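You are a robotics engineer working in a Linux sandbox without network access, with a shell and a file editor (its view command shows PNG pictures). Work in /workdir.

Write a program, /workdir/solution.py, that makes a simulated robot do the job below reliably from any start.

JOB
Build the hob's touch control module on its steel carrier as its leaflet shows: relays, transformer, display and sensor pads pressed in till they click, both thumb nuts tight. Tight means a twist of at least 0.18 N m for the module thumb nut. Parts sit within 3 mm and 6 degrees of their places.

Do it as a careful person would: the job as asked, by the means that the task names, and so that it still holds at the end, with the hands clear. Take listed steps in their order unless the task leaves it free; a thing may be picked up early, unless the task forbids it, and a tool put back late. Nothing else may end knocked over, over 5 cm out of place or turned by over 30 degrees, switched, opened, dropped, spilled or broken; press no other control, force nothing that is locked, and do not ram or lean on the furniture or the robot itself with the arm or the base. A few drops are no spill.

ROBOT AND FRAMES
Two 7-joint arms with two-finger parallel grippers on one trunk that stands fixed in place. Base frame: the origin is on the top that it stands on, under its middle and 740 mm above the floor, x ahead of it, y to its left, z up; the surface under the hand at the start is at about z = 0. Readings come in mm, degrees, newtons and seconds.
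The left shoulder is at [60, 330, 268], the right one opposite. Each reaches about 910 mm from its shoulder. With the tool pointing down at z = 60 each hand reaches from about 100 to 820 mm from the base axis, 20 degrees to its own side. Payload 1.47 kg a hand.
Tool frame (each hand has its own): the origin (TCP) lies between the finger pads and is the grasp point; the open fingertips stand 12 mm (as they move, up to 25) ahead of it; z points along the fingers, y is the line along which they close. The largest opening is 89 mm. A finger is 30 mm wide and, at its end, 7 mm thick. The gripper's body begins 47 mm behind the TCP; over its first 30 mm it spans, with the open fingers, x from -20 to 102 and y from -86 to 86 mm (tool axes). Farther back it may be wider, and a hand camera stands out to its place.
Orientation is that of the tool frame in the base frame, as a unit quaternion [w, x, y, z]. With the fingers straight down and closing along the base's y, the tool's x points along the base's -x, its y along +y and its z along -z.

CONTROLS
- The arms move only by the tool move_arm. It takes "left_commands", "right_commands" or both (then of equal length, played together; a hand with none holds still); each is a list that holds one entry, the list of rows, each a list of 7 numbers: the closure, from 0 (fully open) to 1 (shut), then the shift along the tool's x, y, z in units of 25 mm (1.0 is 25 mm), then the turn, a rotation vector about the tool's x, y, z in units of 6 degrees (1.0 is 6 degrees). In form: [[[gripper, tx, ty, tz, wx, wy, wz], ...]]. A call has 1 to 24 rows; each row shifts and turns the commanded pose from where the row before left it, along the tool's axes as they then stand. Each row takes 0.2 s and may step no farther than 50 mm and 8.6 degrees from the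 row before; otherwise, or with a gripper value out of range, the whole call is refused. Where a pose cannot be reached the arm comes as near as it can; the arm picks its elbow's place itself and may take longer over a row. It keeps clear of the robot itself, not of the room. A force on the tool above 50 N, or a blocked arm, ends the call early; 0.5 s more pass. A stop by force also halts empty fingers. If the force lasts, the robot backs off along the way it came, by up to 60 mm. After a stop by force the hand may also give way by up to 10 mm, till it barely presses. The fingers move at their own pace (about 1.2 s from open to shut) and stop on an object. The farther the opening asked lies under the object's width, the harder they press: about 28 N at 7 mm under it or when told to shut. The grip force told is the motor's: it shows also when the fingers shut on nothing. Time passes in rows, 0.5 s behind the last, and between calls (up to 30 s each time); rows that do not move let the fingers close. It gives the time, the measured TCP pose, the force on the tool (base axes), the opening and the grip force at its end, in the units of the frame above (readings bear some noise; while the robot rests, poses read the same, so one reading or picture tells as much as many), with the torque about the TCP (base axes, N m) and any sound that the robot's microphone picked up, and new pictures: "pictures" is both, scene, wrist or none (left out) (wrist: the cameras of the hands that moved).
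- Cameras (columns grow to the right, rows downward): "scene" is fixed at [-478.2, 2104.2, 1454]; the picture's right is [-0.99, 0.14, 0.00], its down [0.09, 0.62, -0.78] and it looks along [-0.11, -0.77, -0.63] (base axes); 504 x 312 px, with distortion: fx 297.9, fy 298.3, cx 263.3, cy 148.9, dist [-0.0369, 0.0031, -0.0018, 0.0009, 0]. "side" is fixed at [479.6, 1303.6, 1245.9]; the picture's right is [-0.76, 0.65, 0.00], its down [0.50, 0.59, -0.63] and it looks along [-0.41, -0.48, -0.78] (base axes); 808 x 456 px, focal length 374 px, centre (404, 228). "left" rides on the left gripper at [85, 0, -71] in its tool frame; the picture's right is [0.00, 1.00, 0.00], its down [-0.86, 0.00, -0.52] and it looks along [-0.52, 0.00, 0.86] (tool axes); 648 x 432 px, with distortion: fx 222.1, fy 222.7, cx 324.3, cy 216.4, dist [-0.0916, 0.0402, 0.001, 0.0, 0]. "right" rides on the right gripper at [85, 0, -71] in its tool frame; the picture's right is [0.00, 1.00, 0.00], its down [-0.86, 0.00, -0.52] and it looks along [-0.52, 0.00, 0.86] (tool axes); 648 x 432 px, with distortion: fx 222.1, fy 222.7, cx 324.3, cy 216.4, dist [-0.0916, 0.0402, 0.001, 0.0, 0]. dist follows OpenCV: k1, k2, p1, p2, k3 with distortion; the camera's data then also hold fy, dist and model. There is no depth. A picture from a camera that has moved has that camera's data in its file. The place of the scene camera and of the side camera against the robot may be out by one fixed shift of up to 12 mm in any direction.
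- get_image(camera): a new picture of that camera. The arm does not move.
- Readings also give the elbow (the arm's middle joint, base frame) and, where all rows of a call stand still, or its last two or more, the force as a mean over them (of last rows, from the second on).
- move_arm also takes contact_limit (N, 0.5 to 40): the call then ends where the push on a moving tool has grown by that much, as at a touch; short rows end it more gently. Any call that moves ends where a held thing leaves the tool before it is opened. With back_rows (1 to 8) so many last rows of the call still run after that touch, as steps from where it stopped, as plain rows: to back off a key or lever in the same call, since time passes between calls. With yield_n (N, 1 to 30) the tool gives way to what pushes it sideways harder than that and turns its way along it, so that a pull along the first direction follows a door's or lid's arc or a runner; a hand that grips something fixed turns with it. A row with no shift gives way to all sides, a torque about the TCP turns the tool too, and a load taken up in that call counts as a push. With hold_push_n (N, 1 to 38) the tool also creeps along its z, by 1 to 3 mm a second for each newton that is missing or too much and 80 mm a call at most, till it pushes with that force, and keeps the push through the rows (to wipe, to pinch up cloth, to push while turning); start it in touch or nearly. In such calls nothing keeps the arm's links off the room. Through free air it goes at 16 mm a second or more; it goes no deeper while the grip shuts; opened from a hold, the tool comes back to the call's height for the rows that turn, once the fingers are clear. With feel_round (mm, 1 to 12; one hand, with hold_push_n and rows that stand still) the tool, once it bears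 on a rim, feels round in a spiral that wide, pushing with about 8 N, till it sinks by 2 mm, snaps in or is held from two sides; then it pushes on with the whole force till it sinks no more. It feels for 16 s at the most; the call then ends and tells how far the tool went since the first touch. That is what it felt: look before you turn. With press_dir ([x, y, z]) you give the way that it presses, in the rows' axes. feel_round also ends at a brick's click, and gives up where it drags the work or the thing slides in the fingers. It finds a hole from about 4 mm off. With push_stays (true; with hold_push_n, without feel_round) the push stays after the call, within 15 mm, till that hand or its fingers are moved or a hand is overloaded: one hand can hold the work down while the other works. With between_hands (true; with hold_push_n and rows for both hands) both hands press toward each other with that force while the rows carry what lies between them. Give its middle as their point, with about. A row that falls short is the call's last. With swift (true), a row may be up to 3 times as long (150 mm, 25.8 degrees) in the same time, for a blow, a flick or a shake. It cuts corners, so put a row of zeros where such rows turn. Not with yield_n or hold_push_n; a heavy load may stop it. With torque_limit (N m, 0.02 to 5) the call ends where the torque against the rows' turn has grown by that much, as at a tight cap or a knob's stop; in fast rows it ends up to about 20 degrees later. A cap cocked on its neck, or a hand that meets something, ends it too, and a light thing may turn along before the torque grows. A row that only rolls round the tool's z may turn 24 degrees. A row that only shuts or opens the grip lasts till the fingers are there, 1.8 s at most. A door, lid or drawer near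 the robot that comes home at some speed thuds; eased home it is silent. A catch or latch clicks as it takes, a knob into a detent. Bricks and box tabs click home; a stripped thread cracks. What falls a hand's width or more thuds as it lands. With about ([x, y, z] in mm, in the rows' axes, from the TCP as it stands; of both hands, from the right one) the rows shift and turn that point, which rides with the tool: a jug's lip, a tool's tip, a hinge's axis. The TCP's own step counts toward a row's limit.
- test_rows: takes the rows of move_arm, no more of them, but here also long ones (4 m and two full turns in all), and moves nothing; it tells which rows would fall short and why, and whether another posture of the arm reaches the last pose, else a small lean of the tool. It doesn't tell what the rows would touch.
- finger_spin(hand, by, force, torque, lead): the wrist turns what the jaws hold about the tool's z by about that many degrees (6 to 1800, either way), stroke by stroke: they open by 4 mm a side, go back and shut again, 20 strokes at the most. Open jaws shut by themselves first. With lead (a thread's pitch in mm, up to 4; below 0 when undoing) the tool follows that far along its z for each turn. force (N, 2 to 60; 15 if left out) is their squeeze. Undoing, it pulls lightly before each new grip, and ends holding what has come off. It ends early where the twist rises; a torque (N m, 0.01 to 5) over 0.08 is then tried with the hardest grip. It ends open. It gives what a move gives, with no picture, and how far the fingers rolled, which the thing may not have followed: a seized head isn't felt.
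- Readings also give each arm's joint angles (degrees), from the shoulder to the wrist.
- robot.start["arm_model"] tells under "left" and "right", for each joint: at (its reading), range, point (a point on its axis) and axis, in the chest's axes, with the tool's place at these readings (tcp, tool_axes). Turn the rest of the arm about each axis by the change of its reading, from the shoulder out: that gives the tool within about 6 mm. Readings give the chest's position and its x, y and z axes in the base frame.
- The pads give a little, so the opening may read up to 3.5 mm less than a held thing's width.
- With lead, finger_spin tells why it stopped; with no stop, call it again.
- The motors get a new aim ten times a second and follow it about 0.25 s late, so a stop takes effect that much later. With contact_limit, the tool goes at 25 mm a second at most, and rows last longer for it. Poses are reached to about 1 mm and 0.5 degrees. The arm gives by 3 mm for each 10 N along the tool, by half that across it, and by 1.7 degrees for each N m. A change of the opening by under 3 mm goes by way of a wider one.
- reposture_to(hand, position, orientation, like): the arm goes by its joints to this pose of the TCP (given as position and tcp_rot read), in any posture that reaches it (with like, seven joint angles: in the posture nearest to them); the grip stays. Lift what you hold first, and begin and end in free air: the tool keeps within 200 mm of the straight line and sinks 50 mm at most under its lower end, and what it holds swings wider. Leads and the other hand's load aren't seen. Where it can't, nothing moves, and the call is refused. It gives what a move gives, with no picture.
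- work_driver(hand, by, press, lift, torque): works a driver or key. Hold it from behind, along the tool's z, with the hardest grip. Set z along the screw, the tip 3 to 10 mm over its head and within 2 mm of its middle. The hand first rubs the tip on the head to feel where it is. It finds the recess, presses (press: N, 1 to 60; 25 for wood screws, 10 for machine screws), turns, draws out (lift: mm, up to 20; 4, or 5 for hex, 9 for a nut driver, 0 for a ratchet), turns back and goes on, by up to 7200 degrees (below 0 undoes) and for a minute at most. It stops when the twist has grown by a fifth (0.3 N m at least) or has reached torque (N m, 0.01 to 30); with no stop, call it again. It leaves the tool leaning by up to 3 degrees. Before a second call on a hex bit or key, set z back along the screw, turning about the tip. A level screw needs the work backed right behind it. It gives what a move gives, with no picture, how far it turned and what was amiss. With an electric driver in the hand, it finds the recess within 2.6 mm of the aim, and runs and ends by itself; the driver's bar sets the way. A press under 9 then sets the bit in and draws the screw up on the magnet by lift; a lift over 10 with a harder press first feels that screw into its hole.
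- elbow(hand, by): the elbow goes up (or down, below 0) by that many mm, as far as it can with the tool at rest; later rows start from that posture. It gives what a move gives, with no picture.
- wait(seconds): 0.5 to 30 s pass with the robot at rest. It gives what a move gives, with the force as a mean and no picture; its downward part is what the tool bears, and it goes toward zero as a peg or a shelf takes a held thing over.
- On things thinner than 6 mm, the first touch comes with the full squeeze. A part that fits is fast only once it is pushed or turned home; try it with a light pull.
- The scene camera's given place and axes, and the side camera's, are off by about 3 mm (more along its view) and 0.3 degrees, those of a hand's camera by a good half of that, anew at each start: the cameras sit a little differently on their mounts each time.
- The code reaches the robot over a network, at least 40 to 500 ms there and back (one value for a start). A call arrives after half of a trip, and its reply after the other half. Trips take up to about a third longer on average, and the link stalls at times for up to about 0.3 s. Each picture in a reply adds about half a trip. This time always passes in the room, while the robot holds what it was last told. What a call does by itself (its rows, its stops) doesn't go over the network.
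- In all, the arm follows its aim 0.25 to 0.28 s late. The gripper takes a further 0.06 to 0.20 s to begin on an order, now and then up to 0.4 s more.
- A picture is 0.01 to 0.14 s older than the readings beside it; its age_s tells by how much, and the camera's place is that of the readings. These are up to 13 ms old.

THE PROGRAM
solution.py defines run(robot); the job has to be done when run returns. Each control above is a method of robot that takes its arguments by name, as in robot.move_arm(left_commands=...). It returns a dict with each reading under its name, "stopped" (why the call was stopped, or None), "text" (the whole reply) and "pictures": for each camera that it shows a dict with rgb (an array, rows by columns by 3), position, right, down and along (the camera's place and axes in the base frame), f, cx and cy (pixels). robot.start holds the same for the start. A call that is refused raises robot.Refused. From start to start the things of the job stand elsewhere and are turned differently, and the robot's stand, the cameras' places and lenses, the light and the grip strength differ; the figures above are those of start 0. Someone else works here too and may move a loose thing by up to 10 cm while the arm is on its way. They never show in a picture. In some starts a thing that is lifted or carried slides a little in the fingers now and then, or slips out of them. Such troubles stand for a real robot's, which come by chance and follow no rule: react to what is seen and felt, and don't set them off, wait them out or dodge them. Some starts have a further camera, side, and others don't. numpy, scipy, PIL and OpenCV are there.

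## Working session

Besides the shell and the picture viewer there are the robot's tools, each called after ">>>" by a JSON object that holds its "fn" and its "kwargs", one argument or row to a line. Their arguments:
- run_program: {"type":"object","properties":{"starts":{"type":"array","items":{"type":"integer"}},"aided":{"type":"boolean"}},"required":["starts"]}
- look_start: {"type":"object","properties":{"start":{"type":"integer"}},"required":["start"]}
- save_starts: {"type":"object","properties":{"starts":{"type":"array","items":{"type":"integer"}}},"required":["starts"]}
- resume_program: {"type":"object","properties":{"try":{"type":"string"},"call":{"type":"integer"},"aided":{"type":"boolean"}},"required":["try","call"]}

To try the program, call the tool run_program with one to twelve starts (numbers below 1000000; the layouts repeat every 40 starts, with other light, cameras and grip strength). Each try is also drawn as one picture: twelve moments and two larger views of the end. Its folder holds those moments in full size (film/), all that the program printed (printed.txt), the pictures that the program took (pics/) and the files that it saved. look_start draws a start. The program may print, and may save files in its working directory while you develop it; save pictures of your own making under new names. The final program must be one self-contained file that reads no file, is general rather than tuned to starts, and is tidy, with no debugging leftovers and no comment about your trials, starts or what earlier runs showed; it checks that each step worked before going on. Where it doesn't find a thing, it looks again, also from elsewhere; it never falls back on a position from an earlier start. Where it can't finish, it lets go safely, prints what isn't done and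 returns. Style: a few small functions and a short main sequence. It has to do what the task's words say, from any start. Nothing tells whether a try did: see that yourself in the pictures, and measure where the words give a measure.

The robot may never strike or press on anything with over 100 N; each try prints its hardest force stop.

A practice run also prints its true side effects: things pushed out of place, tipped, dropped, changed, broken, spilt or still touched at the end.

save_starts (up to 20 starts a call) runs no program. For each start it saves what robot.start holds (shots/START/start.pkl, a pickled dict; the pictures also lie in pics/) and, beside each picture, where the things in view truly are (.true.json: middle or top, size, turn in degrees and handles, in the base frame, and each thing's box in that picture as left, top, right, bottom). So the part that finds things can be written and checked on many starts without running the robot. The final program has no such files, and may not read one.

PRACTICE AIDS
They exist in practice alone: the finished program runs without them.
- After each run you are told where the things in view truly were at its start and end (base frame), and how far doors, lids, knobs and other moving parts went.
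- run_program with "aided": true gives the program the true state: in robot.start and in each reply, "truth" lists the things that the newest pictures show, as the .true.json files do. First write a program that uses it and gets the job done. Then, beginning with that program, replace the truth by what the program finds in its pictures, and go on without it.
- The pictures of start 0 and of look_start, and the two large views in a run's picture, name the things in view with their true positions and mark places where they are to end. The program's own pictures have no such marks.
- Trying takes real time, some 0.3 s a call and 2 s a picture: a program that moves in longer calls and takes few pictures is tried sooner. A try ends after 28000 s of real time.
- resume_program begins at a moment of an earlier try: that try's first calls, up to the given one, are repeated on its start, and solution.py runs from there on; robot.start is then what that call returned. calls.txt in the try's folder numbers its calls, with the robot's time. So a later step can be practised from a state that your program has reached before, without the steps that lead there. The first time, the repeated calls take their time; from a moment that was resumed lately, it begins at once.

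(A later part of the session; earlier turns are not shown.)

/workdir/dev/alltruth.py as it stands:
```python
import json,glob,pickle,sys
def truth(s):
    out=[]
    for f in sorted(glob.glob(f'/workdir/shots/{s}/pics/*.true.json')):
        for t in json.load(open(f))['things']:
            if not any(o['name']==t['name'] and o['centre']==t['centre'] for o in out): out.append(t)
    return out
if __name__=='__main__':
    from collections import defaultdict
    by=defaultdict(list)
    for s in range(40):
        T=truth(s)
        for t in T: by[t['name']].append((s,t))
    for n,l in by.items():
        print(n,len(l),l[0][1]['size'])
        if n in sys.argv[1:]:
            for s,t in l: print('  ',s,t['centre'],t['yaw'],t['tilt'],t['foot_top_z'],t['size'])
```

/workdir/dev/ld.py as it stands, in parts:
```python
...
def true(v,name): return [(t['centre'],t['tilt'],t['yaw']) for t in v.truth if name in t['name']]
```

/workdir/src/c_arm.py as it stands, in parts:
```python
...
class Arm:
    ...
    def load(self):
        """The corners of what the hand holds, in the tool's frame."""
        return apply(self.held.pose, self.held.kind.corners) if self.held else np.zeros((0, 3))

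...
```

```bash
cd /workdir; ls runs/045_start4; cat dev/lg.sh; cat dev/hooks.py; tail -30 runs/045_start4/log.txt | cut -c1-700
```

```text
calls.txt
film
film.png
log.txt
pics
printed.txt
solution.py
state1.pk
state10.pk
state2.pk
state3.pk
state4.pk
state5.pk
state6.pk
state7.pk
state8.pk
state9.pk
views.pk
#!/bin/bash
# lg.sh run from to [width]: compact log between calls
awk -v a=$2 -v b=$3 '$1>=a && $1<=b' /workdir/runs/$1/log.txt | grep -v "head pan" | awk '{ if ($3=="refused") {r++; next} if (r) {print "   (" r " refused)"; r=0} print }' | sed -E 's/ +/ /g' | cut -c1-${4:-210}
# ================= DEV HOOKS (not part of the final program)
import pickle, time, os, traceback, json, functools
np.set_printoptions(precision=1, suppress=True, linewidth=200)
_log = open('log.txt', 'w', buffering=1); _S = dict(n=0, t=0, truth={}, cell=None, depth=0, views=[], t0=time.time())
def LOG(*a): print(f"{_S['n']:4d} {_S['t']:6.1f}", ' ' * _S['depth'], *a, file=_log)
def desc(T): return np.r_[T[:3, 3], tilt_of(T), yaw_of(T)].round(1)
def _near(kind, p):
    T = [t for t in _S['truth'].get('things', []) if kind is None or kind.name.split()[-1] in t['name']]
    if not T: return 'no truth'
    t = min(T, key=lambda t: norm(np.subtract(t['centre'], p)))
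    return f"TRUE {t['name']} {t['centre']} tilt {t['tilt']} yaw {t['yaw']} off {norm(np.subtract(t['centre'], p)[:2]):.1f}"
def _fmt(x):
    if isinstance(x, Thing): return f"{x.kind.name} {x.middle.round(1)} tilt {tilt_of(x.pose):.0f} yaw {yaw_of(x.pose):.1f} | {_near(None if x.kind.name == 'something' else x.kind, x.middle)}"
    if isinstance(x, Kind): return x.name
    if isinstance(x, Arm): return x.name
    if isinstance(x, (Cell, View)): return ''
    if isinstance(x, np.ndarray): return str(desc(x) if x.shape == (4, 4) else x.round(1))
    if isinstance(x, (tuple, list)): return '(' + ', '.join(_fmt(y) for y in x[:4]) + ')' if x and not isinstance(x[0], View) else f'{len(x)} views'
    return f'{x:.2f}' if isinstance(x, float) else str(x)
class _Proxy:
    def __init__(s, r): s.r = r; s.start = r.start; s.Refused = r.Refused
    def __getattr__(s, name):
        def call(**k):
            try: r = getattr(s.r, name)(**k)
            except s.r.Refused as e:
                a = next((a for a in _S['cell'].arms if a.name == k.get('hand')), None)
                LOG('refused', name, str(e)[:60], *((a.name, 'from', a.joints.round(), 'to', np.round(k['like']), np.round(k['position']), np.ravel(a.clearance(np.array([k['like']]), a.gap, a.other.joints)).round()) if 'like' in k else ())); raise
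            if _S['t'] > _CFG.get('tmax', 4500): raise SystemExit('dev time cap')
            _S['n'] += 1; _S['t'] = r.get('t', _S['t'])
            if r.get('pictures') and 'truth' in r: _S['truth']['things'] = r['truth']
            h = k.get('hand') or ('left' if 'left_commands' in k else 'right')
            if name == 'test_rows':
                if 'every row is in reach' not in r['text']: LOG('test_rows', r['text'][:200])
                return r
            extra = [l[:130] for l in r['text'].split('\n') if not l.startswith(('t:', 'left_', 'right_', 'chest', 'left joints', 'right joints', 'head'))]
            opts = {a: b for a, b in k.items() if a in ('contact_limit', 'hold_push_n', 'feel_round', 'by', 'yield_n')}
            if name == 'finger_spin' and not r['stopped']: _S['spins'] = _S.get('spins', 0) + 1; extra = extra * (_S['spins'] % 8 == 0)
            if extra or 'hold_push_n' in k: LOG('.', name, h, opts, r[h + '_position'], 'F', r[h + '_wrist_force'], 'T', r[h + '_torque'], 'gap', r[h + '_finger_gap'], extra)
            return r
        return call
def _wrap(owner, name, enter=False, show=True):
    f = getattr(owner, name) if owner else globals()[name]
    @functools.wraps(f)
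    def g(*a, **k):
        if enter: LOG('>', name, *map(_fmt, a))
        _S['depth'] += 1; c0 = time.process_time()
        try: r = f(*a, **k)
        except (Trouble, Lost) as e: _S['depth'] -= 1; LOG('!', name, e); raise
        _S['depth'] -= 1
        if show: LOG('<', name, _fmt(r), f'cpu {time.process_time() - c0:.1f}')
        return r
    setattr(owner, name, g) if owner else globals().__setitem__(name, g)
for _n in ('install', 'take', 'set_down', 'stand_in_the_open', 'push_home', 'tighten'): _wrap(None, _n, True)
for _n in ('sharpen', 'line_up', 'take_for_seat', 'find_plate'): _wrap(None, _n)
for _n in ('examine',): _wrap(Cell, _n, True)
_wrap(Cell, 'find_board')
_fit = fit
def fit(views, frame, solids, *a, **k):
    r = _fit(views, frame, solids, *a, **k); who = traceback.extract_stack(limit=2)[0].name
    _S['shares'] = _S.get('shares', [])[-5:] + [round(float(r[1]), 2)]
    if who not in ('sharpen', 'find_plate', '<listcomp>', 'check_hold'):
        LOG('fit', who, 'views', [v.id for v in views], desc(r[0]), 'moved', (r[0] - frame)[:3, 3].round(2).tolist(), f'{yaw_of(r[0] @ inv(frame)):.1f} share {r[1]:.2f}')
    return r
_check_hold = check_hold
def check_hold(arm, view):
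    LOG('held', _fmt(Thing(arm.held.kind, view.tool @ arm.held.pose)), 'gap', arm.gap); p = arm.held.pose
    try: _check_hold(arm, view)
    finally: LOG('slid', (arm.held.pose - p)[:3, 3].round(1), 'shares', _S['shares'][-3:])
_let_go = let_go
def let_go(arm):
    r = _let_go(arm); arm.look(); LOG('let_go', _fmt(r)); return r
_view = Arm.view
def _v(self):
    v = _view(self); v.id = _S['n']; _S['cell'] = self.cell
    pickle.dump(dict(id=v.id, hand=self.name, tool=v.tool, gap=v.gap, mount=self.mount.copy(), matrix=v.matrix, distortion=v.distortion, truth=self.cell.reply.get('truth'),
                     held=self.held and (self.held.kind.name, self.held.pose), origin=getattr(self.cell, 'origin', None), fitted=len(getattr(self.cell, 'fitted', ()))), _vf); _vf.flush()
    return v
_vf = open('views.pk', 'wb'); Arm.view = _v
_survey = Cell.survey
def _sv(self):
    LOG('> survey'); _S['depth'] += 1
    try: _survey(self)
    finally: _S['depth'] -= 1
    LOG('< survey', self.room, desc(self.origin), [a.mount.round(2).tolist() for a in self.arms], [(p.kind.name, *p.middle.round().astype(int).tolist()) for p in self.parts])
Cell.survey = _sv
_way = Cell.which_way_up
def _w(self, part, views):
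    r = _way(self, part, views); LOG('marks', [None if (m := marked(views, part.turned(t))) is None else round(float(m), 2) for t in part.kind.twins], 'views', [v.id for v in views]); return r
Cell.which_way_up = _w
KINDS = {k.name: k for k in list(globals().values()) if isinstance(k, Kind)}
_care = install_with_care
def install_with_care(cell, kind, seat):
    _care(cell, kind, seat); step = len(cell.fitted) - 1
    LOG('=== DONE', step, kind.name, f"real {time.time() - _S['t0']:.0f} cpu {time.process_time():.0f}")
    pickle.dump(dict(n=_S['n'], room=(cell.room.wall, cell.room.front), origin=cell.origin, fitted=[(k.name, s) for k, s in cell.fitted], start=_S['start'],
                     plates=[(p.kind.name, p.pose) for p in cell.plates.values()], parts=[(p.kind.name, p.pose) for p in cell.parts if p.kind.name in KINDS],
                     arms=[(a.mount, a.offsets, a.grip) for a in cell.arms]), open(f'state{step}.pk', 'wb'))
    if step == _CFG.get('stop'): raise Lost('dev stop')
_CFG = json.load(open('/workdir/dev/cfg.json')); _run = run; _init = Cell.__init__
def _resume(self, robot):
    d = pickle.load(open(_CFG['state'], 'rb')); robot.start.update(d['start']); _S['n'] = d['n']
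    self.robot, self.reply = robot, robot.start; self.arms = [Arm(self, n) for n in ('left', 'right')]; self.room = Room(*d['room'])
    self.fixtures = [Thing(OVERHANG, pose()), Thing(FOOT, pose()), *(Thing(COLUMN, pose(arm.chain.base)) for arm in self.arms)]; self.leans = cycle((20, 30, 12)); self.chance = np.random.default_rng(0); self.retries = 0; _S['cell'] = self; self.untouched = [p[:3, 3] + (0, 0, 8) for _, p in d['parts']]
    self.origin, self.fitted = d['origin'], [(KINDS[k], s) for k, s in d['fitted']]
    self.plates = {KINDS[k]: Thing(KINDS[k], p) for k, p in d['plates']}; self.parts = [Thing(KINDS[k], p) for k, p in d['parts']]
    for a, (m, o, g) in zip(self.arms, d['arms']): a.mount[:] = m; a.offsets = o; a.grip = g
    global install_with_care
    todo, skip = install_with_care, [len(self.fitted) - 1]
    def install_with_care(*a):
        skip[0] -= 1
        if skip[0] < 0: todo(*a)
def run(robot):
    robot = _Proxy(robot)
    if _CFG.get('state'): Cell.__init__ = _resume; _S['start'] = pickle.load(open(_CFG['state'], 'rb'))['start']
    else: _S['start'] = {k: robot.start[k] for k in ('arm_model', 'chest position')}
    try: _run(robot)
    except Exception: traceback.print_exc(file=_log); raise
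    finally: LOG('END', f"real {time.time() - _S['t0']:.0f} cpu {time.process_time():.0f}")
 921 1816.0   < find_plate touch board [ 179.6 -164.8   62. ] tilt 0 yaw -90.1 | TRUE green touch board [180.0, -165.0, 62.0] tilt 0 yaw -90.0 off 0.4 cpu 3.3
 921 1816.0   < find_plate mat [ 234.1 -459.5   10.5] tilt 0 yaw -90.1 | TRUE kit board with a blue mat [234.0, -460.0, 11.0] tilt 0 yaw -90.0 off 0.5 cpu 1.6
 921 1816.0  < survey Room(wall=np.float64(-783.0), front=np.float64(429.0)) [ 179.6 -164.8    0.     0.   -90.1] [[-3.82, -0.63, 2.74, 0.03, -0.06, 0.09], [-1.79, 0.69, 2.79, 0.07, -0.02, 0.04]] [('display', 311, -635, 7), ('thumb nut', 355, -196, 13), ('sensor pad', 100, -655, 10), ('sensor pad', 40, -629, 8), ('sensor pad', 377, -242, 8), ('something', 184, 426, 13)]
 921 1816.0  > install  thumb nut [104.   0.  60.   0.   0.]
 921 1816.0   > examine  [ 354.8 -196.    13.1]
 932 1849.0    < sharpen (thumb nut [ 354.2 -195.8    7.1] tilt 0 yaw -155.1 | TRUE module thumb nut [354.0, -196.0, 7.0] tilt 0 yaw -98.0 off 0.3, 0.78, 0.91) cpu 0.8
 932 1849.0    marks [None] views [924, 928, 932]
 932 1849.0   < examine thumb nut [ 354.2 -195.8    7.1] tilt 0 yaw -155.1 | TRUE module thumb nut [354.0, -196.0, 7.0] tilt 0 yaw -98.0 off 0.3 cpu 4.6
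 932 1849.0    > take  left thumb nut [ 354.2 -195.8    7.1] tilt 0 yaw -155.1 | TRUE module thumb nut [354.0, -196.0, 7.0] tilt 0 yaw -98.0 off 0.3 [  0.    0.   30.6 180.   90. ] 26
 942 1875.4     fit take views [942] [ 354.5 -195.7    0.1    0.  -155.1] moved [0.22, 0.17, 0.0] -0.0 share 0.84
 946 1880.9     fit take views [946] [ 354.6 -195.3    0.1    0.1 -155.1] moved [-0.1, 0.34, 0.0] -0.0 share 0.90
 948 1883.7    < take True cpu 0.8
 948 1883.7   < take_for_seat left cpu 4.3
 956 1894.5    held thumb nut [ 179.6 -269.2  110.9] tilt 0 yaw -30.3 | TRUE module thumb nut [180.0, -269.0, 111.0] tilt 1 yaw 28.0 off 0.5 gap 25.0
 956 1894.5    slid [-0. -0.  0.] shares [0.83, 0.83, 0.23]
 956 1894.5    fit align views [956] [ 179.9 -164.8   57.     0.   -90.1] moved [0.2, -0.04, 0.0] -0.0 share 0.82
 958 1897.2    held thumb nut [ 179.5 -268.8   87.2] tilt 0 yaw -30.3 | TRUE module thumb nut [179.0, -269.0, 87.0] tilt 1 yaw 28.0 off 0.6 gap 25.0
 958 1897.2    slid [-0. -0. -0.] shares [0.86, 0.85, 0.27]
 958 1897.2    fit align views [956, 958] [ 180.1 -164.8   57.     0.   -90.2] moved [0.21, 0.07, 0.0] -0.1 share 0.77
 962 1901.5   < line_up ([ 179.7 -268.8   90.8  179.7   59.7], 14.00, 90) cpu 1.7
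 962 1901.5   > push_home left [ 179.7 -268.8   90.8  179.7   59.7] 14.00
 963 1902.8    . move_arm left {'contact_limit': 3} [179.8, -268.8, 104.5] F [-0.5, -0.5, -0.5] T [0.03, 0.06, 0.05] gap 25.0 ["stopped in row 3 (left hand): the force on the tool changed by as much as was asked; the commanded pose now lies on the row's line"]
 964 1920.8    . move_arm left {'hold_push_n': 6, 'feel_round': 4} [176.1, -267.2, 95.6] F [7.3, -1.5, 4.5] T [0.04, -0.06, 0.0] gap 24.2 ["left hand out of reach, approached as far as the arm can: row 4 (row 4: the arm would meet the robot's body; short by 0.0 mm and 0", 'the left tool went since the first touch: [-2.8, 1.8, -0.9]']
 964 1920.8   < push_home True cpu 0.0
 964 1920.8   > tighten  left [104.   0.  60.   0.   0.] 90
 965 1922.2    . finger_spin left {'by': 90} [176.0, -267.2, 95.6] F [8.1, -1.5, 3.8] T [-0.03, -0.13, 0.04] gap 24.2 ['fingers rolled: 0.0', 'strokes: 0', 'stopped: the wrist has no room to roll']
 965 1922.2   < tighten False cpu 0.0
 968 1926.0   let_go thumb nut [ 176.5 -267.4   71.8] tilt 1 yaw -30.6 | TRUE module thumb nut [176.0, -267.0, 73.0] tilt 0 yaw 37.0 off 0.6
 968 1926.0  ! install a thumb nut does not run down tight
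 973 1936.5  END real 3223 cpu 283
```

```bash
cd /workdir; cat src/f_find.py; cat dev/ld.py dev/off.py dev/x.py
```

```text
# ---------------------------------------------------------------- finding things in pictures

def chart(low, high, z, cell):
    """A level grid of points."""
    x, y = np.meshgrid(np.arange(low[0], high[0], cell), np.arange(low[1], high[1], cell), indexing="ij")
    return np.stack([x, y, np.full(x.shape, float(z))], -1)


def patches(mask):
    """The connected patches of a mask, the largest first."""
    labels = cv2.connectedComponents(mask.astype(np.uint8))[1]
    return [labels == label for label in np.argsort(-np.bincount(labels.ravel())[1:]) + 1]


def votes(views, masks, usable, points):
    """For each point, how many views show it within their mask, and how many show it at all."""
    return (sum(view.pick(mask & free, points) > .5 for view, mask, free in zip(views, masks, usable)),
            sum(view.pick(free, points) > .5 for view, free in zip(views, usable)))


def measure_room(views):
    points = chart((0, -900), (700, 400), 0, 3)
    wood = opened(votes(views, [view.where(is_wood) for view in views], [view.clear for view in views], points)[0], 5)
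    return Room(np.percentile(np.where(wood, points[..., 1], 0).min(1)[wood.any(1)], 25),
                np.percentile(np.where(wood, points[..., 0], 0).max(0)[wood.any(0)], 60))


def facing(thing, eye):
    """How squarely the thing's marked face looks at the eye."""
    return thing.pose[:3, :3] @ thing.kind.mark[0] @ (eye - thing.middle) / norm(eye - thing.middle)


def marked(views, thing):
    """How plainly the mark shows where it would be on the thing, from 0 to 1; None where no view can tell."""
    views = [view for view in views if thing.kind.mark and facing(thing, view.eye) > .45
             and view.shows(apply(thing.pose, [thing.kind.middle]))[0]]
    if not views:
        return None
    view = max(views, key=lambda view: facing(thing, view.eye) ** 2 / norm(view.eye - thing.middle))
    return np.clip(thing.kind.mark[1](lambda points: view.pick(view.tones, apply(thing.pose, [points]))[0]), 0, 1)


def belief(views, thing):
    reading = marked(views, thing)
    return .4 if reading is None else reading


def plate_guesses(views, kind, level, low, high):
    """Poses on that level at which the first solid of a big flat thing covers its colour best."""
    (length, width, _), top = np.ptp(kind.solids[0], axis=0), kind.solids[0][:, 2].max()
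    points, pattern = chart(low, high, level + top, 3), chart((-180, -180), (181, 181), 0, 3)
    coloured, seen = votes(views, [view.where(kind.colour) for view in views], [view.clear for view in views], points)
    share, options = (coloured / np.maximum(seen, 1)).astype(np.float32), []
    for yaw in range(0, 180, 3):
        outside = (np.abs(apply(flat(0, 0, 0, -yaw), pattern)[..., :2]) - (length / 2, width / 2)).max(-1)
        inner, border = outside < 0, (outside > 0) & (outside < 12)
        match = cv2.filter2D(share, -1, inner / inner.sum() - .5 * border / border.sum(), borderType=cv2.BORDER_CONSTANT)
        options.append((match.max(), flat(*points.reshape(-1, 3)[match.argmax(), :2], level, yaw)))
    return [frame for match, frame in sorted(options, key=lambda option: -option[0])[:5] if match > .2]


def find_plate(views, kind, levels, low, high):
    """A big flat thing that stands on one of these levels; None if there is none."""
    fits = []
    for level in levels:
        for frame, twin in product(plate_guesses(views, kind, level, low, high), kind.twins):
            near = sorted(views, key=lambda view: norm(view.eye - frame[:3, 3]) / (view.shows(frame[None, :3, 3])[0] + .1))[:4]
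            place, share = fit(near, Thing(kind, frame).turned(twin).pose, kind.outlines, (4, 4, 0, 0, 0, 2), (6, 4, 2.5, 1.5))
            if share > .15:
                fits.append((share + belief(near, Thing(kind, place)) / 4, Thing(kind, place)))
        if any(score > .7 for score, _ in fits):
            break
    return max(fits, key=lambda result: result[0], default=(0, None))[1]


def tangents(view, mask, usable, middle, reach=34):
    """Planes from the camera that touch the mask's patch at that point, as rows of outward normal and offset."""
    sight, pixel = (middle - view.eye) / norm(middle - view.eye), view.project(middle)
    ways = drum(2, 0) @ Rotation.align_vectors(sight, UP)[0].as_matrix().T
    window = usable & view.covered(pose(middle), [reach * ways], 1)
    rims = cv2.findContours((mask & window).astype(np.uint8), cv2.RETR_EXTERNAL, cv2.CHAIN_APPROX_NONE)[0]
    rims = [rim[:, 0] for rim in rims if cv2.pointPolygonTest(rim, pixel.tolist(), True) > -4]
    if not rims:
        return np.zeros((0, 4))
    rim = np.vstack(rims)
    rays = view.rays(rim)
    slopes = rays @ ways.T / (rays @ sight)[:, None]
    normals = ways - slopes.max(0)[:, None] * sight
    normals /= norm(normals, axis=1, keepdims=True)
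    columns, rows = rim[slopes.argmax(0)].T
    return np.c_[normals, normals @ view.eye][cv2.erode(window.astype(np.uint8), np.ones((5, 5)))[rows, columns] > 0]


def between_planes(kind, planes):
    """Guesses at how the part may lie so that it touches the planes: (mean miss, thing, whether it lies flat)."""
    normals, offsets, corners = planes[:, :3], planes[:, 3], kind.corners - kind.middle

    def room(turns):
        return offsets - (normals @ turns @ corners.T).max(-1)

    def misses(values):
        return np.r_[room(spin(values[3:]) @ turn) - normals @ values[:3], values[3:] / 10]

    def guess(place, turn, lies_flat):
        miss = np.sqrt(np.log1p((room(turn) - normals @ place) ** 2).mean())
        return miss, Thing(kind, pose(place, turn) @ pose(-kind.middle)), lies_flat

    for lying in ((0, 0), (45, 0), (90, 0), (135, 0), (180, 0), (0, 90)):
        turns = spin(np.outer(np.arange(144) * 5, UP)) @ spin((*lying, 0))
        heights = np.repeat((0, MAT_TOP), 72) - (corners @ turns[0, 2]).min()
        left = room(turns) - np.outer(heights, normals[:, 2])
        places = left @ np.linalg.pinv(normals[:, :2]).T
        best = np.abs(left - places @ normals[:, :2].T).sum(1).argmin()
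        place, turn = np.r_[places[best], heights[best]], turns[best]
        if sum(lying) % 90 == 0:
            yield guess(place, turn, True)
        values = least_squares(misses, np.r_[place, 0, 0, 0], loss="cauchy", x_scale=(1, 1, 1, 4, 4, 4), max_nfev=20).x
        yield guess(values[:3], spin(values[3:]) @ turn, False)


def identify(views, usable, cells):
    """Guesses at what stands on these points, and how; the best first."""
    middle, guesses = cells.mean(0), []
    near = sorted(zip(views, usable), key=lambda pair: norm(pair[0].eye - middle))
    near = [(view, free) for view, free in near if view.pick(free, cells[None]).mean() > .7][:5]
    blue, yellow = (np.mean([view.pick(view.where(test), cells[None]) for view, _ in near] or 0)
                    for test in (is_blue, is_yellow))
    for kind in [RELAY] if blue > .3 else [NUT] if yellow > .8 else [NUT, TRANSFORMER] if yellow > .1 else [PAD, SPACER, DISPLAY]:
        planes = [tangents(view, view.foreground & view.where(kind.colour) | view.black & (kind in (TRANSFORMER, DISPLAY)),
                           free, middle) for view, free in near]
        if sum(len(some) > 8 for some in planes) >= 2:
            guesses += between_planes(kind, np.vstack(planes))
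    return sorted(guesses, key=lambda guess: guess[0])


def find_parts(views, room, low, high, others, share):
    """For each small thing within the bounds, a list of guesses. It must show in that share of the views."""
    points, found = chart(low, high, MAT_TOP + 2.5, 1.5), []
    usable = [view.clear & (room.clearance(view.ground) > 3) & (view.ground[..., 0] > -55) for view in views]

    def explain(thing):
        for view, free in zip(views, usable):
            free &= ~view.covered(thing.pose, thing.solids, 2)

    def unexplained():
        taken, seen = votes(views, [view.foreground for view in views], usable, points)
        return [points[patch] for patch in patches(opened((taken >= 2) & (taken >= share * seen), 3))]

    for thing in others:
        explain(thing)
    for _ in range(2):
        for cells in unexplained():
            guesses = identify(views, usable, cells) if 30 < len(cells) < 1500 else []
            if guesses and guesses[0][0] < 1.4:
                found.append(guesses)
                explain(guesses[0][1])
    return found + [[(0, Thing(Kind("something", [np.vstack([cells * (1, 1, 0), cells + (0, 0, 14)])]), pose()), False)]
                    for cells in unexplained() if len(cells) > 20]


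def sharpen(views, guesses, neighbours):
    """Fits the guesses to the edges. Gives the best one, its share of fitting outline, and its lead over other ways of lying."""
    options = []
    for miss, thing, lies_flat in guesses:
        if miss < guesses[0][0] + .7:
            kind, slack = thing.kind, (1.5, 1.5, .6, 0, 0, 5) if lies_flat else (1.5, 1.5, 1.5, 6, 6, 6)
            thing = max((thing.turned(twin) for twin in kind.twins), key=lambda twin: belief(views, twin))
            frame, share = fit(views, thing.pose @ pose(kind.middle), [solid - kind.middle for solid in kind.outlines],
                               slack, (4, 3, 2, 1.5, 1.5), blockers=neighbours)
            thing = max((Thing(kind, frame @ pose(-kind.middle)).turned(twin) for twin in kind.twins),
                        key=lambda twin: belief(views, twin))
            options.append((share + .08 * lies_flat + .12 * belief(views, thing), share, thing))
    score, share, best = max(options, key=lambda option: option[0])
    rivals = [other for other, _, thing in options
              if thing.kind is not best.kind or abs(abs(thing.pose[2, 2]) - abs(best.pose[2, 2])) > .2]
    return best, share, score - max(rivals, default=0)


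from x import *
from PIL import Image
KINDS={k.name:k for k in list(globals().values()) if isinstance(k,Kind)}
class Run:
    def __init__(s,name):
        s.dir=glob.glob(f'/workdir/runs/*{name}')[-1]; s.meta={}
        with open(s.dir+'/views.pk','rb') as f:
            while True:
                try: d=pickle.load(f)
                except Exception: break
                s.meta[d['id']]=d
        s.files=sorted(f for f in glob.glob(s.dir+'/pics/*.png') if 'left' in f or 'right' in f)
        s.files=[f for f in s.files if not os.path.basename(f).startswith('000')]
        s.files.sort(key=lambda f:int(os.path.basename(f).split('_')[0]))
        s.file=dict(zip([i for i in s.meta if i>0],s.files))
        s.mount={d['hand']:d['mount'] for d in s.meta.values()}
    def __call__(s,i):
        d=s.meta[i]; v=View.__new__(View); v.__dict__.update(d); v.mount=s.mount[d['hand']]
        assert d['hand'] in s.file[i]
        v.image=np.array(Image.open(s.file[i]))[...,:3].astype(np.float32); return v
    def between(s,a,b): return [s(i) for i in s.meta if a<=i<=b and i>0]
def held(v): return Thing(KINDS[v.held[0]],v.tool@v.held[1])
def true(v,name): return [(t['centre'],t['tilt'],t['yaw']) for t in v.truth if name in t['name']]
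"""offline cell from a run's state, with a kinematic stand-in for the robot"""
import sys; _args=sys.argv[1:]; sys.argv=sys.argv[:1]; sys.path.insert(0,'/workdir/dev')
from x import *
import x
KINDS={k.name:k for k in list(vars(x).values()) if isinstance(k,Kind)}
class R:
    class Refused(Exception): pass
def put(a,q,gap=None):
    p,t=(v[0] for v in a.chain.forward(np.array([q],float))[:2]); r=a.cell.reply
    r[a.name+'_joint angles']=list(q); r[a.name+'_position']=p; r[a.name+'_tcp_rot']=np.roll(Rotation.from_matrix(t).as_quat(),1); a.aim=a.pose
    if gap is not None: r[a.name+'_finger_gap']=gap
def from_run(run,n):
    s=int(run.split('start')[1])%40; d=pickle.load(open(f'/workdir/runs/{run}/state{n}.pk','rb'))
    r=R(); r.start=pickle.load(open(f'/workdir/shots/{s}/start.pkl','rb')); c=Cell(r); r.start.update(d['start']); c.arms=[Arm(c,n) for n in ('left','right')]
    c.fixtures=[Thing(OVERHANG,pose()),Thing(FOOT,pose()),*(Thing(COLUMN,pose(a.chain.base)) for a in c.arms)]
    c.room=Room(*d['room']); c.origin=d['origin']; c.fitted=[(KINDS[k],s) for k,s in d['fitted']]
    c.plates={KINDS[k]:Thing(KINDS[k],p) for k,p in d['plates']}; c.parts=[Thing(KINDS[k],p) for k,p in d['parts']]
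    for a in c.arms: put(a,a.rest,89)
    return c
def fake(c,verbose=False):
    def rep(hand,position,orientation,like):
        a=next(a for a in c.arms if a.name==hand); put(a,like); c.calls+=1; c.reply.update(stopped=None,text='')
        if verbose: print('   ',hand,np.round(position),np.round(like))
        return c.reply
    c.calls=0; c.robot.reposture_to=rep; c.robot.test_rows=lambda **k:dict(text='every row is in reach')
"""experiment support on top of the real core"""
import sys,pickle,glob,os,time
for _f in sorted(glob.glob('/workdir/src/[a-z]_*.py')):
    exec(compile(open(_f).read(),_f,'exec'),globals())
np.set_printoptions(precision=2,suppress=True,linewidth=160)
def desc(T): return np.r_[T[:3,3],Rotation.from_matrix(T[:3,:3]).as_euler('xyz',degrees=True)]
class XCell:
    def __init__(s,robot,wall=-490,front=528):
        s.robot=robot; s.reply=robot.start; s.room=Room(wall,front)
        if 'arm_model' not in robot.start:
            st=pickle.load(open('/workdir/shots/0/start.pkl','rb')); robot.start['arm_model']=st['arm_model']; robot.start['chest position']=st['chest position']
        s.arms=[Arm(s,'left'),Arm(s,'right')]; s.left,s.right=s.arms
        for a in s.arms: a.grip=0. if a.gap>85 else (1. if a.read('grasp_force')>3 else 1-a.gap/89)
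def show(a,tag=''):
    r=a.cell.reply; h=a.name
    known=('t:','left_','right_','chest','left joints','right joints')
    print(tag,r['t'],np.array(r[h+'_position']),'F',r[h+'_wrist_force'],'T',r[h+'_torque'],'gap',r[h+'_finger_gap'],r[h+'_grasp_force'],[l[:150] for l in r['text'].split('\n') if not l.startswith(known)])
def snap(a,name):
    v=a.look(); a.cell.truth=a.cell.reply.get('truth'); save(v,name,a.cell.truth); return v
def save(v,name,truth=None):
    d=dict(v.__dict__); d['image']=v.image.astype(np.uint8); d['truth']=truth; pickle.dump(d,open(f'{name}.pk','wb'))
def load(f,mount=None):
    d=pickle.load(open(f,'rb')); v=View.__new__(View); v.__dict__.update(d); v.image=v.image.astype(np.float32)
    if mount is not None: v.mount=mount
    return v
def tr(c,n): print('   truth',[(t['centre'],t['yaw'],t['tilt'],t['foot_top_z']) for t in c.truth if n in t['name']])
def picture(v,centre=None,half=60,s=4,gain=1.,outl=()):
    im=np.clip(255*(v.image[...,::-1]/255)**(1/gain),0,255).astype(np.uint8)
    im=cv2.resize(im,None,fx=s,fy=s,interpolation=cv2.INTER_CUBIC)
    for T,sol,col in outl:
        for u in v.project(apply(T,v.outline(T,sol)[0])): cv2.circle(im,tuple(np.round((u+.5)*s-.5).astype(int)),1,col,-1)
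    if centre is None: return im
    u=v.project(np.array(centre,float)) if len(centre)==3 else np.array(centre)
    return cv2.getRectSubPix(im,(int(2*half*s),int(2*half*s)),tuple(float(x) for x in (u+.5)*s))
def grid(ims,cols,out='/workdir/pics/a.png'):
    ims=list(ims)
    while len(ims)%cols: ims.append(ims[0]*0)
    cv2.imwrite(out,np.vstack([np.hstack(ims[i:i+cols]) for i in range(0,len(ims),cols)]))
def scatter(x,y,col,xr,yr,title='',size=450,tick=20):
    im=np.full((size,size,3),255,np.uint8); f=lambda a,b:(int((a-xr[0])/(xr[1]-xr[0])*size),int((yr[1]-b)/(yr[1]-yr[0])*size))
    for a in range(int(xr[0])//tick*tick,int(xr[1]),tick): cv2.line(im,f(a,yr[0]),f(a,yr[1]),(220,)*3); cv2.putText(im,str(a),(f(a,0)[0],size-3),0,.35,(0,0,0))
    for b in range(int(yr[0])//tick*tick,int(yr[1]),tick): cv2.line(im,f(xr[0],b),f(xr[1],b),(220,)*3); cv2.putText(im,str(b),(2,f(0,b)[1]),0,.35,(0,0,0))
    for a,b,c in zip(x,y,col): cv2.circle(im,f(np.clip(a,*xr),np.clip(b,*yr)),3,tuple(int(v) for v in c),-1)
    cv2.putText(im,title,(40,15),0,.5,(0,0,0)); return im
```

```bash
cd /workdir; cat runs/045_start4/printed.txt | head; grep -n "DONE" runs/045_start4/log.txt | tail -3; dev/lg.sh 045_start4 790 880 260 | head -60; grep -n -E "^(964|965)" runs/045_start4/calls.txt | cut -c1-600
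```

```text
Trying again: the relay did not stay where it was laid.
Trying again: a part has slipped out of the right hand.
Giving up: a thumb nut does not run down tight. Not fitted: thumb nut, display, sensor pad, sensor pad, sensor pad
266: 699 1278.8  === DONE 8 spacer real 2312 cpu 234
287: 757 1362.4  === DONE 9 touch board real 2428 cpu 238
317: 852 1709.4  === DONE 10 thumb nut real 2914 cpu 245
 792 1417.6 held thumb nut [179.9 -59.3 110.2] tilt 0 yaw -150.2 | TRUE module thumb nut [180.0, -60.0, 110.0] tilt 0 yaw 83.0 off 0.7 gap 24.2
 792 1417.6 slid [-0. -0. -0.] shares [0.84, 0.84, 0.2]
 792 1417.6 fit align views [792] [ 179.9 -164.8 57. 0. -90.1] moved [0.25, -0.79, 0.0] 0.1 share 0.72
 794 1420.3 held thumb nut [179.9 -60.5 88.7] tilt 0 yaw -150.2 | TRUE module thumb nut [180.0, -61.0, 88.0] tilt 0 yaw 83.0 off 0.5 gap 24.2
 794 1420.3 slid [-0. -0. 0.1] shares [0.86, 0.87, 0.29]
 794 1420.3 fit align views [792, 794] [ 180. -165.2 57. 0. -90. ] moved [0.06, -0.37, 0.0] 0.1 share 0.77
 798 1424.5 < line_up ([180.9 -59.6 89.4 179.7 60.2], 14.00, 90) cpu 1.7
 798 1424.5 > push_home left [180.9 -59.6 89.4 179.7 60.2] 14.00
 799 1425.6 . move_arm left {'contact_limit': 3} [181.7, -59.7, 103.6] F [0.2, 0.1, 1.4] T [-0.04, 0.01, -0.01] gap 24.2 ["stopped in row 3 (left hand): the force on the tool changed by as much as was asked; the commanded pose now lies on the row's line"]
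 800 1429.1 . move_arm left {'hold_push_n': 6, 'feel_round': 4} [180.8, -58.6, 95.7] F [-0.3, -1.3, 0.8] T [-0.01, -0.02, -0.02] gap 24.2 ['the left tool went since the first touch: [-1.0, 1.2, -8.0]', 'stopped in row 4 (left hand): it sank and bears again, or
 800 1429.1 < push_home True cpu 0.0
 800 1429.1 > tighten left [-104. 0. 60. 0. 0.] 90
 815 1513.7 . finger_spin left {'by': 90} [182.0, -62.2, 92.1] F [0.1, 0.3, 0.1] T [-0.03, -0.02, 0.02] gap 35.9 ['fingers rolled: 90.0', 'strokes: 2']
 831 1602.2 . finger_spin left {'by': 90} [181.6, -62.1, 91.1] F [-0.2, 0.5, -1.0] T [-0.03, -0.02, -0.01] gap 37.2 ['fingers rolled: 90.0', 'strokes: 2']
 847 1689.9 . finger_spin left {'by': 90} [181.5, -61.9, 93.1] F [0.2, -1.3, -0.7] T [0.01, -0.01, 0.0] gap 37.2 ['fingers rolled: 90.0', 'strokes: 2']
 849 1706.0 . finger_spin left {'by': 90} [180.7, -59.4, 91.8] F [-0.3, -0.6, 0.9] T [0.0, 0.04, 0.01] gap 37.2 ['fingers rolled: 11.0', 'strokes: 2', 'stopped: the twist at the wrist rose to the torque asked for']
 849 1706.0 < tighten True cpu 0.2
 852 1709.4 let_go thumb nut [178.9 -60.7 69.5] tilt 1 yaw -173.7 | TRUE module thumb nut [179.0, -61.0, 67.0] tilt 0 yaw 59.0 off 0.3
 852 1709.4 < install None cpu 7.7
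 852 1709.4 === DONE 10 thumb nut real 2914 cpu 245
 853 1710.4 > install thumb nut [104. 0. 60. 0. 0.]
 853 1710.4 > examine [ 353.7 -195.1 8.1]
 866 1731.7 < sharpen (thumb nut [ 353.6 -194.6 7.3] tilt 0 yaw -75.2 | TRUE module thumb nut [354.0, -195.0, 7.0] tilt 0 yaw -100.0 off 0.6, 0.78, 0.91) cpu 1.0
 866 1731.7 marks [None] views [857, 861, 865]
 866 1731.7 < examine thumb nut [ 353.6 -194.6 7.3] tilt 0 yaw -75.2 | TRUE module thumb nut [354.0, -195.0, 7.0] tilt 0 yaw -100.0 off 0.6 cpu 5.1
 866 1731.7 > take left thumb nut [ 353.6 -194.6 7.3] tilt 0 yaw -75.2 | TRUE module thumb nut [354.0, -195.0, 7.0] tilt 0 yaw -100.0 off 0.6 [ -0. -0. 30.6 180. -90. ] 26
 871 1744.7 fit take views [871] [ 353.7 -194.4 0.3 0. -75.2] moved [0.1, 0.13, 0.0] 0.0 share 0.87
 874 1749.2 fit take views [874] [ 353.4 -194.6 0.2 0.1 -75.2] moved [-0.03, -0.0, 0.0] 0.0 share 0.87
 876 1752.1 < take True cpu 0.2
 876 1752.1 < take_for_seat left cpu 4.1
 877 1754.0 . reposture_to right {} [528.1, -284.1, 713.3] F [0.7, -0.2, 0.2] T [-0.03, 0.01, 0.01] gap 88.8 ['stopped (left hand): the held thing left the tool; the commanded pose is now the measured one']
 877 1754.0 ! line_up a part has slipped out of the right hand
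 877 1754.0 ! install a part has slipped out of the right hand
 879 1756.3 > survey
964:964 1920.8 s move_arm
965:965 1922.2 s finger_spin
```

```bash
cd /workdir; cat src/b_hand.py | sed -n 60,129p; grep -h "out of reach\|no room to roll" runs/04[0-5]*/log.txt | grep -v "^ *[0-9]* *[0-9.]* *! " | cut -c1-260 | head -20
```

```text
        plate = norm(np.maximum([x - 75, np.abs(y) - 28, np.abs(z - 97) - 11], 0), axis=0)
        foot = norm(np.maximum([np.hypot(x, y) - 50, z - 90], 0), axis=0)
        return np.min([y - self.wall, leaflet, plate, foot, np.hypot(x + 45, y) - 28], 0)


class Chain:
    """An arm's kinematics, for many postures at once."""

    def __init__(self, start, name):
        model, chest = start["arm_model"][name], np.array(start["chest position"])
        self.rest, self.limits = np.array(model["at"]), np.array(model["range"])
        self.limits[5, 0] = LEAST_WRIST_BEND
        self.axes = np.array(model["axis"]) / norm(model["axis"], axis=1, keepdims=True)
        self.points = np.array(model["point"]) + chest
        self.tool = pose(np.array(model["tcp"]) + chest, np.array(model["tool_axes"]).T)
        self.base = self.points[0] * (1, 1, 0)

    def forward(self, postures):
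        """The tool's place and axes, and a point on each joint's axis with that axis."""
        cross = np.cross(np.eye(3), self.axes[:, None])
        angles = np.radians(postures - self.rest)[..., None, None]
        turns = np.eye(3) + np.sin(angles) * cross + (1 - np.cos(angles)) * (cross @ cross)
        turn, shift, points, axes = np.tile(np.eye(3), (len(postures), 1, 1)), 0, [], []
        for joint in range(7):
            points.append(turn @ self.points[joint] + shift)
            axes.append(turn @ self.axes[joint])
            turn = turn @ turns[:, joint]
            shift = points[-1] - turn @ self.points[joint]
        return turn @ self.tool[:3, 3] + shift, turn @ self.tool[:3, :3], np.stack(points, 1), np.stack(axes, 1)

    def guesses(self, tool):
        wrist = apply(tool, (0, 0, -247)) - self.base
        bearing = np.degrees(np.arctan2(wrist[1], wrist[0])) * np.sign(self.axes[0, 2])
        return np.array([[bearing - swivel, shoulder, swivel, 130, roll, 70, 0]
                         for swivel in range(-90, 91, 30) for shoulder in (-30, 25) for roll in (-70, 0, 70)], float)

    def inverse(self, tool, postures):
        """From each of the postures, one that reaches the pose (or its own of several), and whether it does."""
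        for _ in range(20):
            place, turn, points, axes = self.forward(postures)
            twist = np.radians(spin_vector(tool[..., :3, :3] @ turn.transpose(0, 2, 1)))
            error = np.hstack([(tool[..., :3, 3] - place) / 300, twist])
            if np.abs(error).max() < 2e-3:
                break
            effect = np.concatenate([np.cross(axes, place[:, None] - points) / 300, axes], 2)
            weights = np.linalg.solve(effect.transpose(0, 2, 1) @ effect + 1e-3 * np.eye(6), error[..., None])
            step = np.degrees(effect @ weights)[..., 0]
            postures = postures + step / np.maximum(1, np.abs(step).max(1, keepdims=True) / 40)
        return postures, np.abs(error).max(1) < 4e-3

    def slack(self, postures):
        return np.minimum(postures - self.limits[:, 0], self.limits[:, 1] - postures).min(1)

    def balls(self, postures, gap):
        """Middles and radii of balls that cover the arm, three to a rod, from the column out to the knuckles."""
        place, turn, points, axes = self.forward(postures)
        shoulder, top, elbow, wrist, flange = (points[:, joint] for joint in (1, 2, 3, 5, 6))
        x, y, z = turn.transpose(2, 0, 1)
        up, plate, across = (top - shoulder) * .43, axes[:, 1] * 85, y * (20 + gap / 4)
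        forearm = wrist - axes[:, 4] * 190 * np.sign(((wrist - elbow) * axes[:, 4]).sum(1, keepdims=True))
        rods = ((shoulder * (1, 1, .15), shoulder * (1, 1, .75), 48), (shoulder - plate * .65, shoulder + plate, 52),
                (shoulder + plate, shoulder + plate + up, 46), (shoulder + up, top, 52),
                (elbow + axes[:, 3] * 20, elbow - axes[:, 3] * 65, 50), (elbow - axes[:, 3] * 65, forearm - axes[:, 3] * 65, 50),
                (forearm, wrist - axes[:, 5] * 45, 52), (wrist + axes[:, 5] * 20, flange - z * 97, 44),
                (flange - z * 50, place - z * 105, 50), (place - z * 85 + x * 88, place - z * 105 + x * 40, 22),
                (place - z * 70 + across, place - z * 70 - across, 32))
        middles = [a + share * (b - a) for a, b, _ in rods for share in (0, .5, 1)]
        return np.stack(middles, 1), np.repeat([radius for *_, radius in rods], 3)


 663 1390.2   . move_arm left {} [178.6, -270.4, 74.5] F [-1.0, 0.1, 0.6] T [0.02, -0.01, -0.01] gap 26.0 ["left hand out of reach, approached as far as the arm can: row 2 (row 2: the arm would meet the robot's body; short by 9.0 mm and 0"]
 964 1920.8    . move_arm left {'hold_push_n': 6, 'feel_round': 4} [176.1, -267.2, 95.6] F [7.3, -1.5, 4.5] T [0.04, -0.06, 0.0] gap 24.2 ["left hand out of reach, approached as far as the arm can: row 4 (row 4: the arm would meet the robot's body; short by 0.
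 965 1922.2    . finger_spin left {'by': 90} [176.0, -267.2, 95.6] F [8.1, -1.5, 3.8] T [-0.03, -0.13, 0.04] gap 24.2 ['fingers rolled: 0.0', 'strokes: 0', 'stopped: the wrist has no room to roll']
```

```bash
cd /workdir/dev; export OMP_NUM_THREADS=1 OPENBLAS_NUM_THREADS=1; cat dry.py | head -70; cat > /tmp/t1.py <<'E'
import json,glob,numpy as np
for s in range(40):
    T=[t for f in glob.glob(f'/workdir/shots/{s}/pics/*.true.json') for t in (lambda d:d if isinstance(d,list) else d.get('things',[]))(json.load(open(f)))]
    c=[t for t in T if 'carrier' in t['name']][0]
    a=np.radians(c['yaw']); p=np.array(c['centre'][:2]); st=[p+k*104*np.array([np.cos(a),np.sin(a)]) for k in(-1,1)]
    d=[min(np.linalg.norm(x-(60,y)) for y in(-330,330)) for x in st]
    print(s,c['centre'][:2],c['yaw'],np.round(d),[x.round().tolist() for x in st])
E
python /tmp/t1.py | sort -t'[' -k3 | awk '{print}' | cut -c1-110
```

```text
"""kinematic dry run of the whole job on the true layouts (no perception, no physics)"""
import sys; args=sys.argv[1:]; sys.argv=sys.argv[:1]; sys.path.insert(0,'/workdir/dev')
from off import *
import x
from alltruth import truth
from types import SimpleNamespace as NS
def kind_of(t): return next((k for k in (RELAY,TRANSFORMER,SPACER,NUT,DISPLAY,PAD,CARRIER,POWER_BOARD,TOUCH_BOARD,MAT) if k.name in t['name']),None)
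def make(s):
    r=R(); r.start=pickle.load(open(f'/workdir/shots/{s}/start.pkl','rb')); c=Cell(r)
    for t in truth(s):
        k=kind_of(t)
        if k is None: continue
        X,y,z=t['centre']
        if k is CARRIER: c.origin=flat(X,y,0,t['yaw'])
        elif k in BOARDS: c.plates[k]=Thing(k,flat(X,y,24,t['yaw']))
        elif k is MAT: c.plates[k]=Thing(k,flat(X,y,0,t['yaw']))
        else:
            turn=spin((0,0,t['yaw']))@spin((0,t['tilt'],0) if k is not DISPLAY else (t['tilt'],0,0)); low=((k.corners-k.middle)@turn.T)[:,2].min()
            c.parts.append(Thing(k,pose((X,y,(9 if t['foot_top_z'][0]>5 else 0)-low),turn)@pose(-k.middle)))
    first,second=(c.plates[b].pose for b in BOARDS); c.plates[RACK]=Thing(RACK,flat(*(first+second)[:2,3]/2,0,yaw_of(first)))
    rng=np.random.default_rng(s)
    for k,n in Counter(k for k,_,_ in STEPS if k not in BOARDS).items():
        while sum(p.kind is k for p in c.parts)<n:
            p=(*rng.uniform((200,-330),(c.room.front-50,-50)),0); rel=c.relief(25); h=rel.under(np.array(p))
            if h<=9: c.parts.append(Thing(k,flat(*p[:2],h,rng.uniform(0,360))))
    c.untouched=[p.middle for p in c.parts]
    return c
S=Counter(); notes=[]
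def move(a,tool,step=30,**o):
    q=a.joints
    for f in (.33,.66,1):
        T=pose(a.aim[:3,3]+(tool[:3,3]-a.aim[:3,3])*f,tool[:3,:3]); q=a.chain.inverse(T,q[None])[0][0]
    put(a,q); a.aim=tool; a.parked=False; return True
def jaws(a,gap): a.cell.reply[a.name+'_finger_gap']=gap or S['w']; a.parked=False
Arm.move=move; Arm.jaws=jaws; Arm.settle=lambda a,t:None; Arm.lower=lambda a,by,l:move(a,raised(a.aim,-12))
Arm.look=lambda a:NS(tool=a.pose,eye=apply(a.pose,CAMERA[:3,3]))
x.fit=lambda v,frame,*a,**k:(frame,.9); Cell.align=lambda *a,**k:True; x.check_hold=lambda *a:None; x.tighten=lambda *a:True
x.push_home=lambda a,tool,rim:move(a,tool)
Cell.survey=lambda c:c.overlook()
def examine(c,point):
    v=c.look_round(np.r_[point[:2],12],[(-10,62,35),(0,110,20),(-20,80,55),(-10,150,42)])
    if len(v)<3: notes.append(f'{len(v)} views at {point[:2].round()}')
    return min(c.parts,key=lambda p:norm(p.middle[:2]-point[:2]))
Cell.examine=examine
Cell.find_board=lambda c,k:(c.look_round(c.plates[k].middle),c.plates[k])[1]
_take=x.take
def take(c,a,part,grip,w):
    S['w']=w; r=_take(c,a,part,grip,w); S['take',r]+=1; return r
x.take=take
_set=x.set_down
def set_down(c,a,tool):
    th=_set(c,a,tool); k=th.kind; T=th.pose[:3,:3]; m=th.middle
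    i=np.abs(T[2]).argmax(); ax=T[:,i]*np.sign(T[2,i]); T=Rotation.align_vectors([UP],[ax])[0].as_matrix()@T
    lvl=apply(th.pose,k.corners)[:,2].min(); lvl=min((0,9,15),key=lambda z:abs(z-lvl))
    th.pose=pose((*m[:2],lvl-((k.corners-k.middle)@T.T)[:,2].min()),T)@pose(-k.middle)
    if k in (SPACER,) and th.pose[2,2]<-.9: th.pose=th.turned((180,0,0)).pose
    S['down']+=1; return th
x.set_down=set_down
_lv=Arm.level_ways; _det=Arm.detours
def det(a,s,e,sp):
    S['unlevel']+=bool(a.held)
    for i,w in enumerate(_det(a,s,e,sp)):
        S['band']+=len(w)>3; yield w
Arm.detours=det
_sw=Arm.swing
def sw(a,p):
    S['carry']+=bool(a.held); n=a.cell.calls; r=_sw(a,p); S['noway']+=not r; S['legs']+=(a.cell.calls-n)*bool(a.held); return r
Arm.swing=sw
x.print=lambda *a:notes.append(' '.join(map(str,a))[:90])
if __name__=='__main__':
37 [194.0, 145.0] -77.0 [139. 327.] [[171.0, 246.0], [217.0, 44.0]]
29 [153.0, 201.0] 6.0 [140. 229.] [[50.0, 190.0], [256.0, 212.0]]
31 [138.0, 105.0] -93.0 [147. 337.] [[143.0, 209.0], [133.0, 1.0]]
7 [175.0, 130.0] -91.0 [151. 324.] [[177.0, 234.0], [173.0, 26.0]]
1 [245.0, 217.0] 10.0 [155. 303.] [[143.0, 199.0], [347.0, 235.0]]
15 [304.0, 213.0] 13.0 [200. 358.] [[203.0, 190.0], [405.0, 236.0]]
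21 [191.0, 137.0] 5.0 [204. 298.] [[87.0, 128.0], [295.0, 146.0]]
11 [97.0, 152.0] 18.0 [219. 199.] [[-2.0, 120.0], [196.0, 184.0]]
30 [269.0, 148.0] -91.0 [225. 353.] [[271.0, 252.0], [267.0, 44.0]]
18 [276.0, 152.0] -91.0 [230. 354.] [[278.0, 256.0], [274.0, 48.0]]
12 [279.0, 135.0] -90.0 [237. 371.] [[279.0, 239.0], [279.0, 31.0]]
6 [279.0, 135.0] -90.0 [237. 371.] [[279.0, 239.0], [279.0, 31.0]]
8 [279.0, 135.0] -90.0 [237. 371.] [[279.0, 239.0], [279.0, 31.0]]
9 [155.0, 200.0] -180.0 [238. 130.] [[259.0, 200.0], [51.0, 200.0]]
20 [276.0, 125.0] -92.0 [242. 375.] [[280.0, 229.0], [272.0, 21.0]]
36 [282.0, 125.0] 4.0 [243. 381.] [[178.0, 118.0], [386.0, 132.0]]
23 [251.0, 108.0] 3.0 [244. 366.] [[147.0, 103.0], [355.0, 113.0]]
33 [355.0, 162.0] -8.0 [246. 438.] [[252.0, 176.0], [458.0, 148.0]]
5 [260.0, 139.0] -107.0 [248. 336.] [[290.0, 238.0], [230.0, 40.0]]
35 [303.0, -120.0] 80.0 [249. 407.] [[285.0, -222.0], [321.0, -18.0]]
13 [279.0, 85.0] -90.0 [260. 380.] [[279.0, 189.0], [279.0, -19.0]]
26 [279.0, 85.0] -90.0 [260. 380.] [[279.0, 189.0], [279.0, -19.0]]
10 [214.0, 151.0] -142.0 [262. 253.] [[296.0, 215.0], [132.0, 87.0]]
22 [244.0, 80.0] 13.0 [286. 364.] [[143.0, 57.0], [345.0, 103.0]]
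24 [279.0, 35.0] -90.0 [291. 341.] [[279.0, 139.0], [279.0, -69.0]]
4 [179.0, -165.0] -90.0 [294. 134.] [[179.0, -61.0], [179.0, -269.0]]
32 [221.0, 30.0] -1.0 [304. 402.] [[117.0, 32.0], [325.0, 28.0]]
25 [222.0, 179.0] 169.0 [315. 144.] [[324.0, 159.0], [120.0, 199.0]]
28 [225.0, 93.0] -165.0 [339. 272.] [[325.0, 120.0], [125.0, 66.0]]
14 [245.0, 156.0] 169.0 [346. 175.] [[347.0, 136.0], [143.0, 176.0]]
27 [214.0, 76.0] -174.0 [354. 270.] [[317.0, 87.0], [111.0, 65.0]]
3 [276.0, -60.0] -91.0 [360. 271.] [[278.0, 44.0], [274.0, -164.0]]
2 [293.0, -58.0] -34.0 [361. 384.] [[207.0, 0.0], [379.0, -116.0]]
34 [248.0, 110.0] 149.0 [389. 194.] [[337.0, 56.0], [159.0, 164.0]]
39 [261.0, -76.0] 177.0 [393. 277.] [[365.0, -81.0], [157.0, -71.0]]
19 [328.0, 155.0] -177.0 [409. 244.] [[432.0, 160.0], [224.0, 150.0]]
17 [367.0, 93.0] 81.0 [433. 350.] [[351.0, -10.0], [383.0, 196.0]]
16 [295.0, -32.0] 175.0 [445. 334.] [[399.0, -41.0], [191.0, -23.0]]
38 [402.0, 105.0] 92.0 [477. 359.] [[406.0, 1.0], [398.0, 209.0]]
0 [366.0, 106.0] 164.0 [478. 284.] [[466.0, 77.0], [266.0, 135.0]]
```

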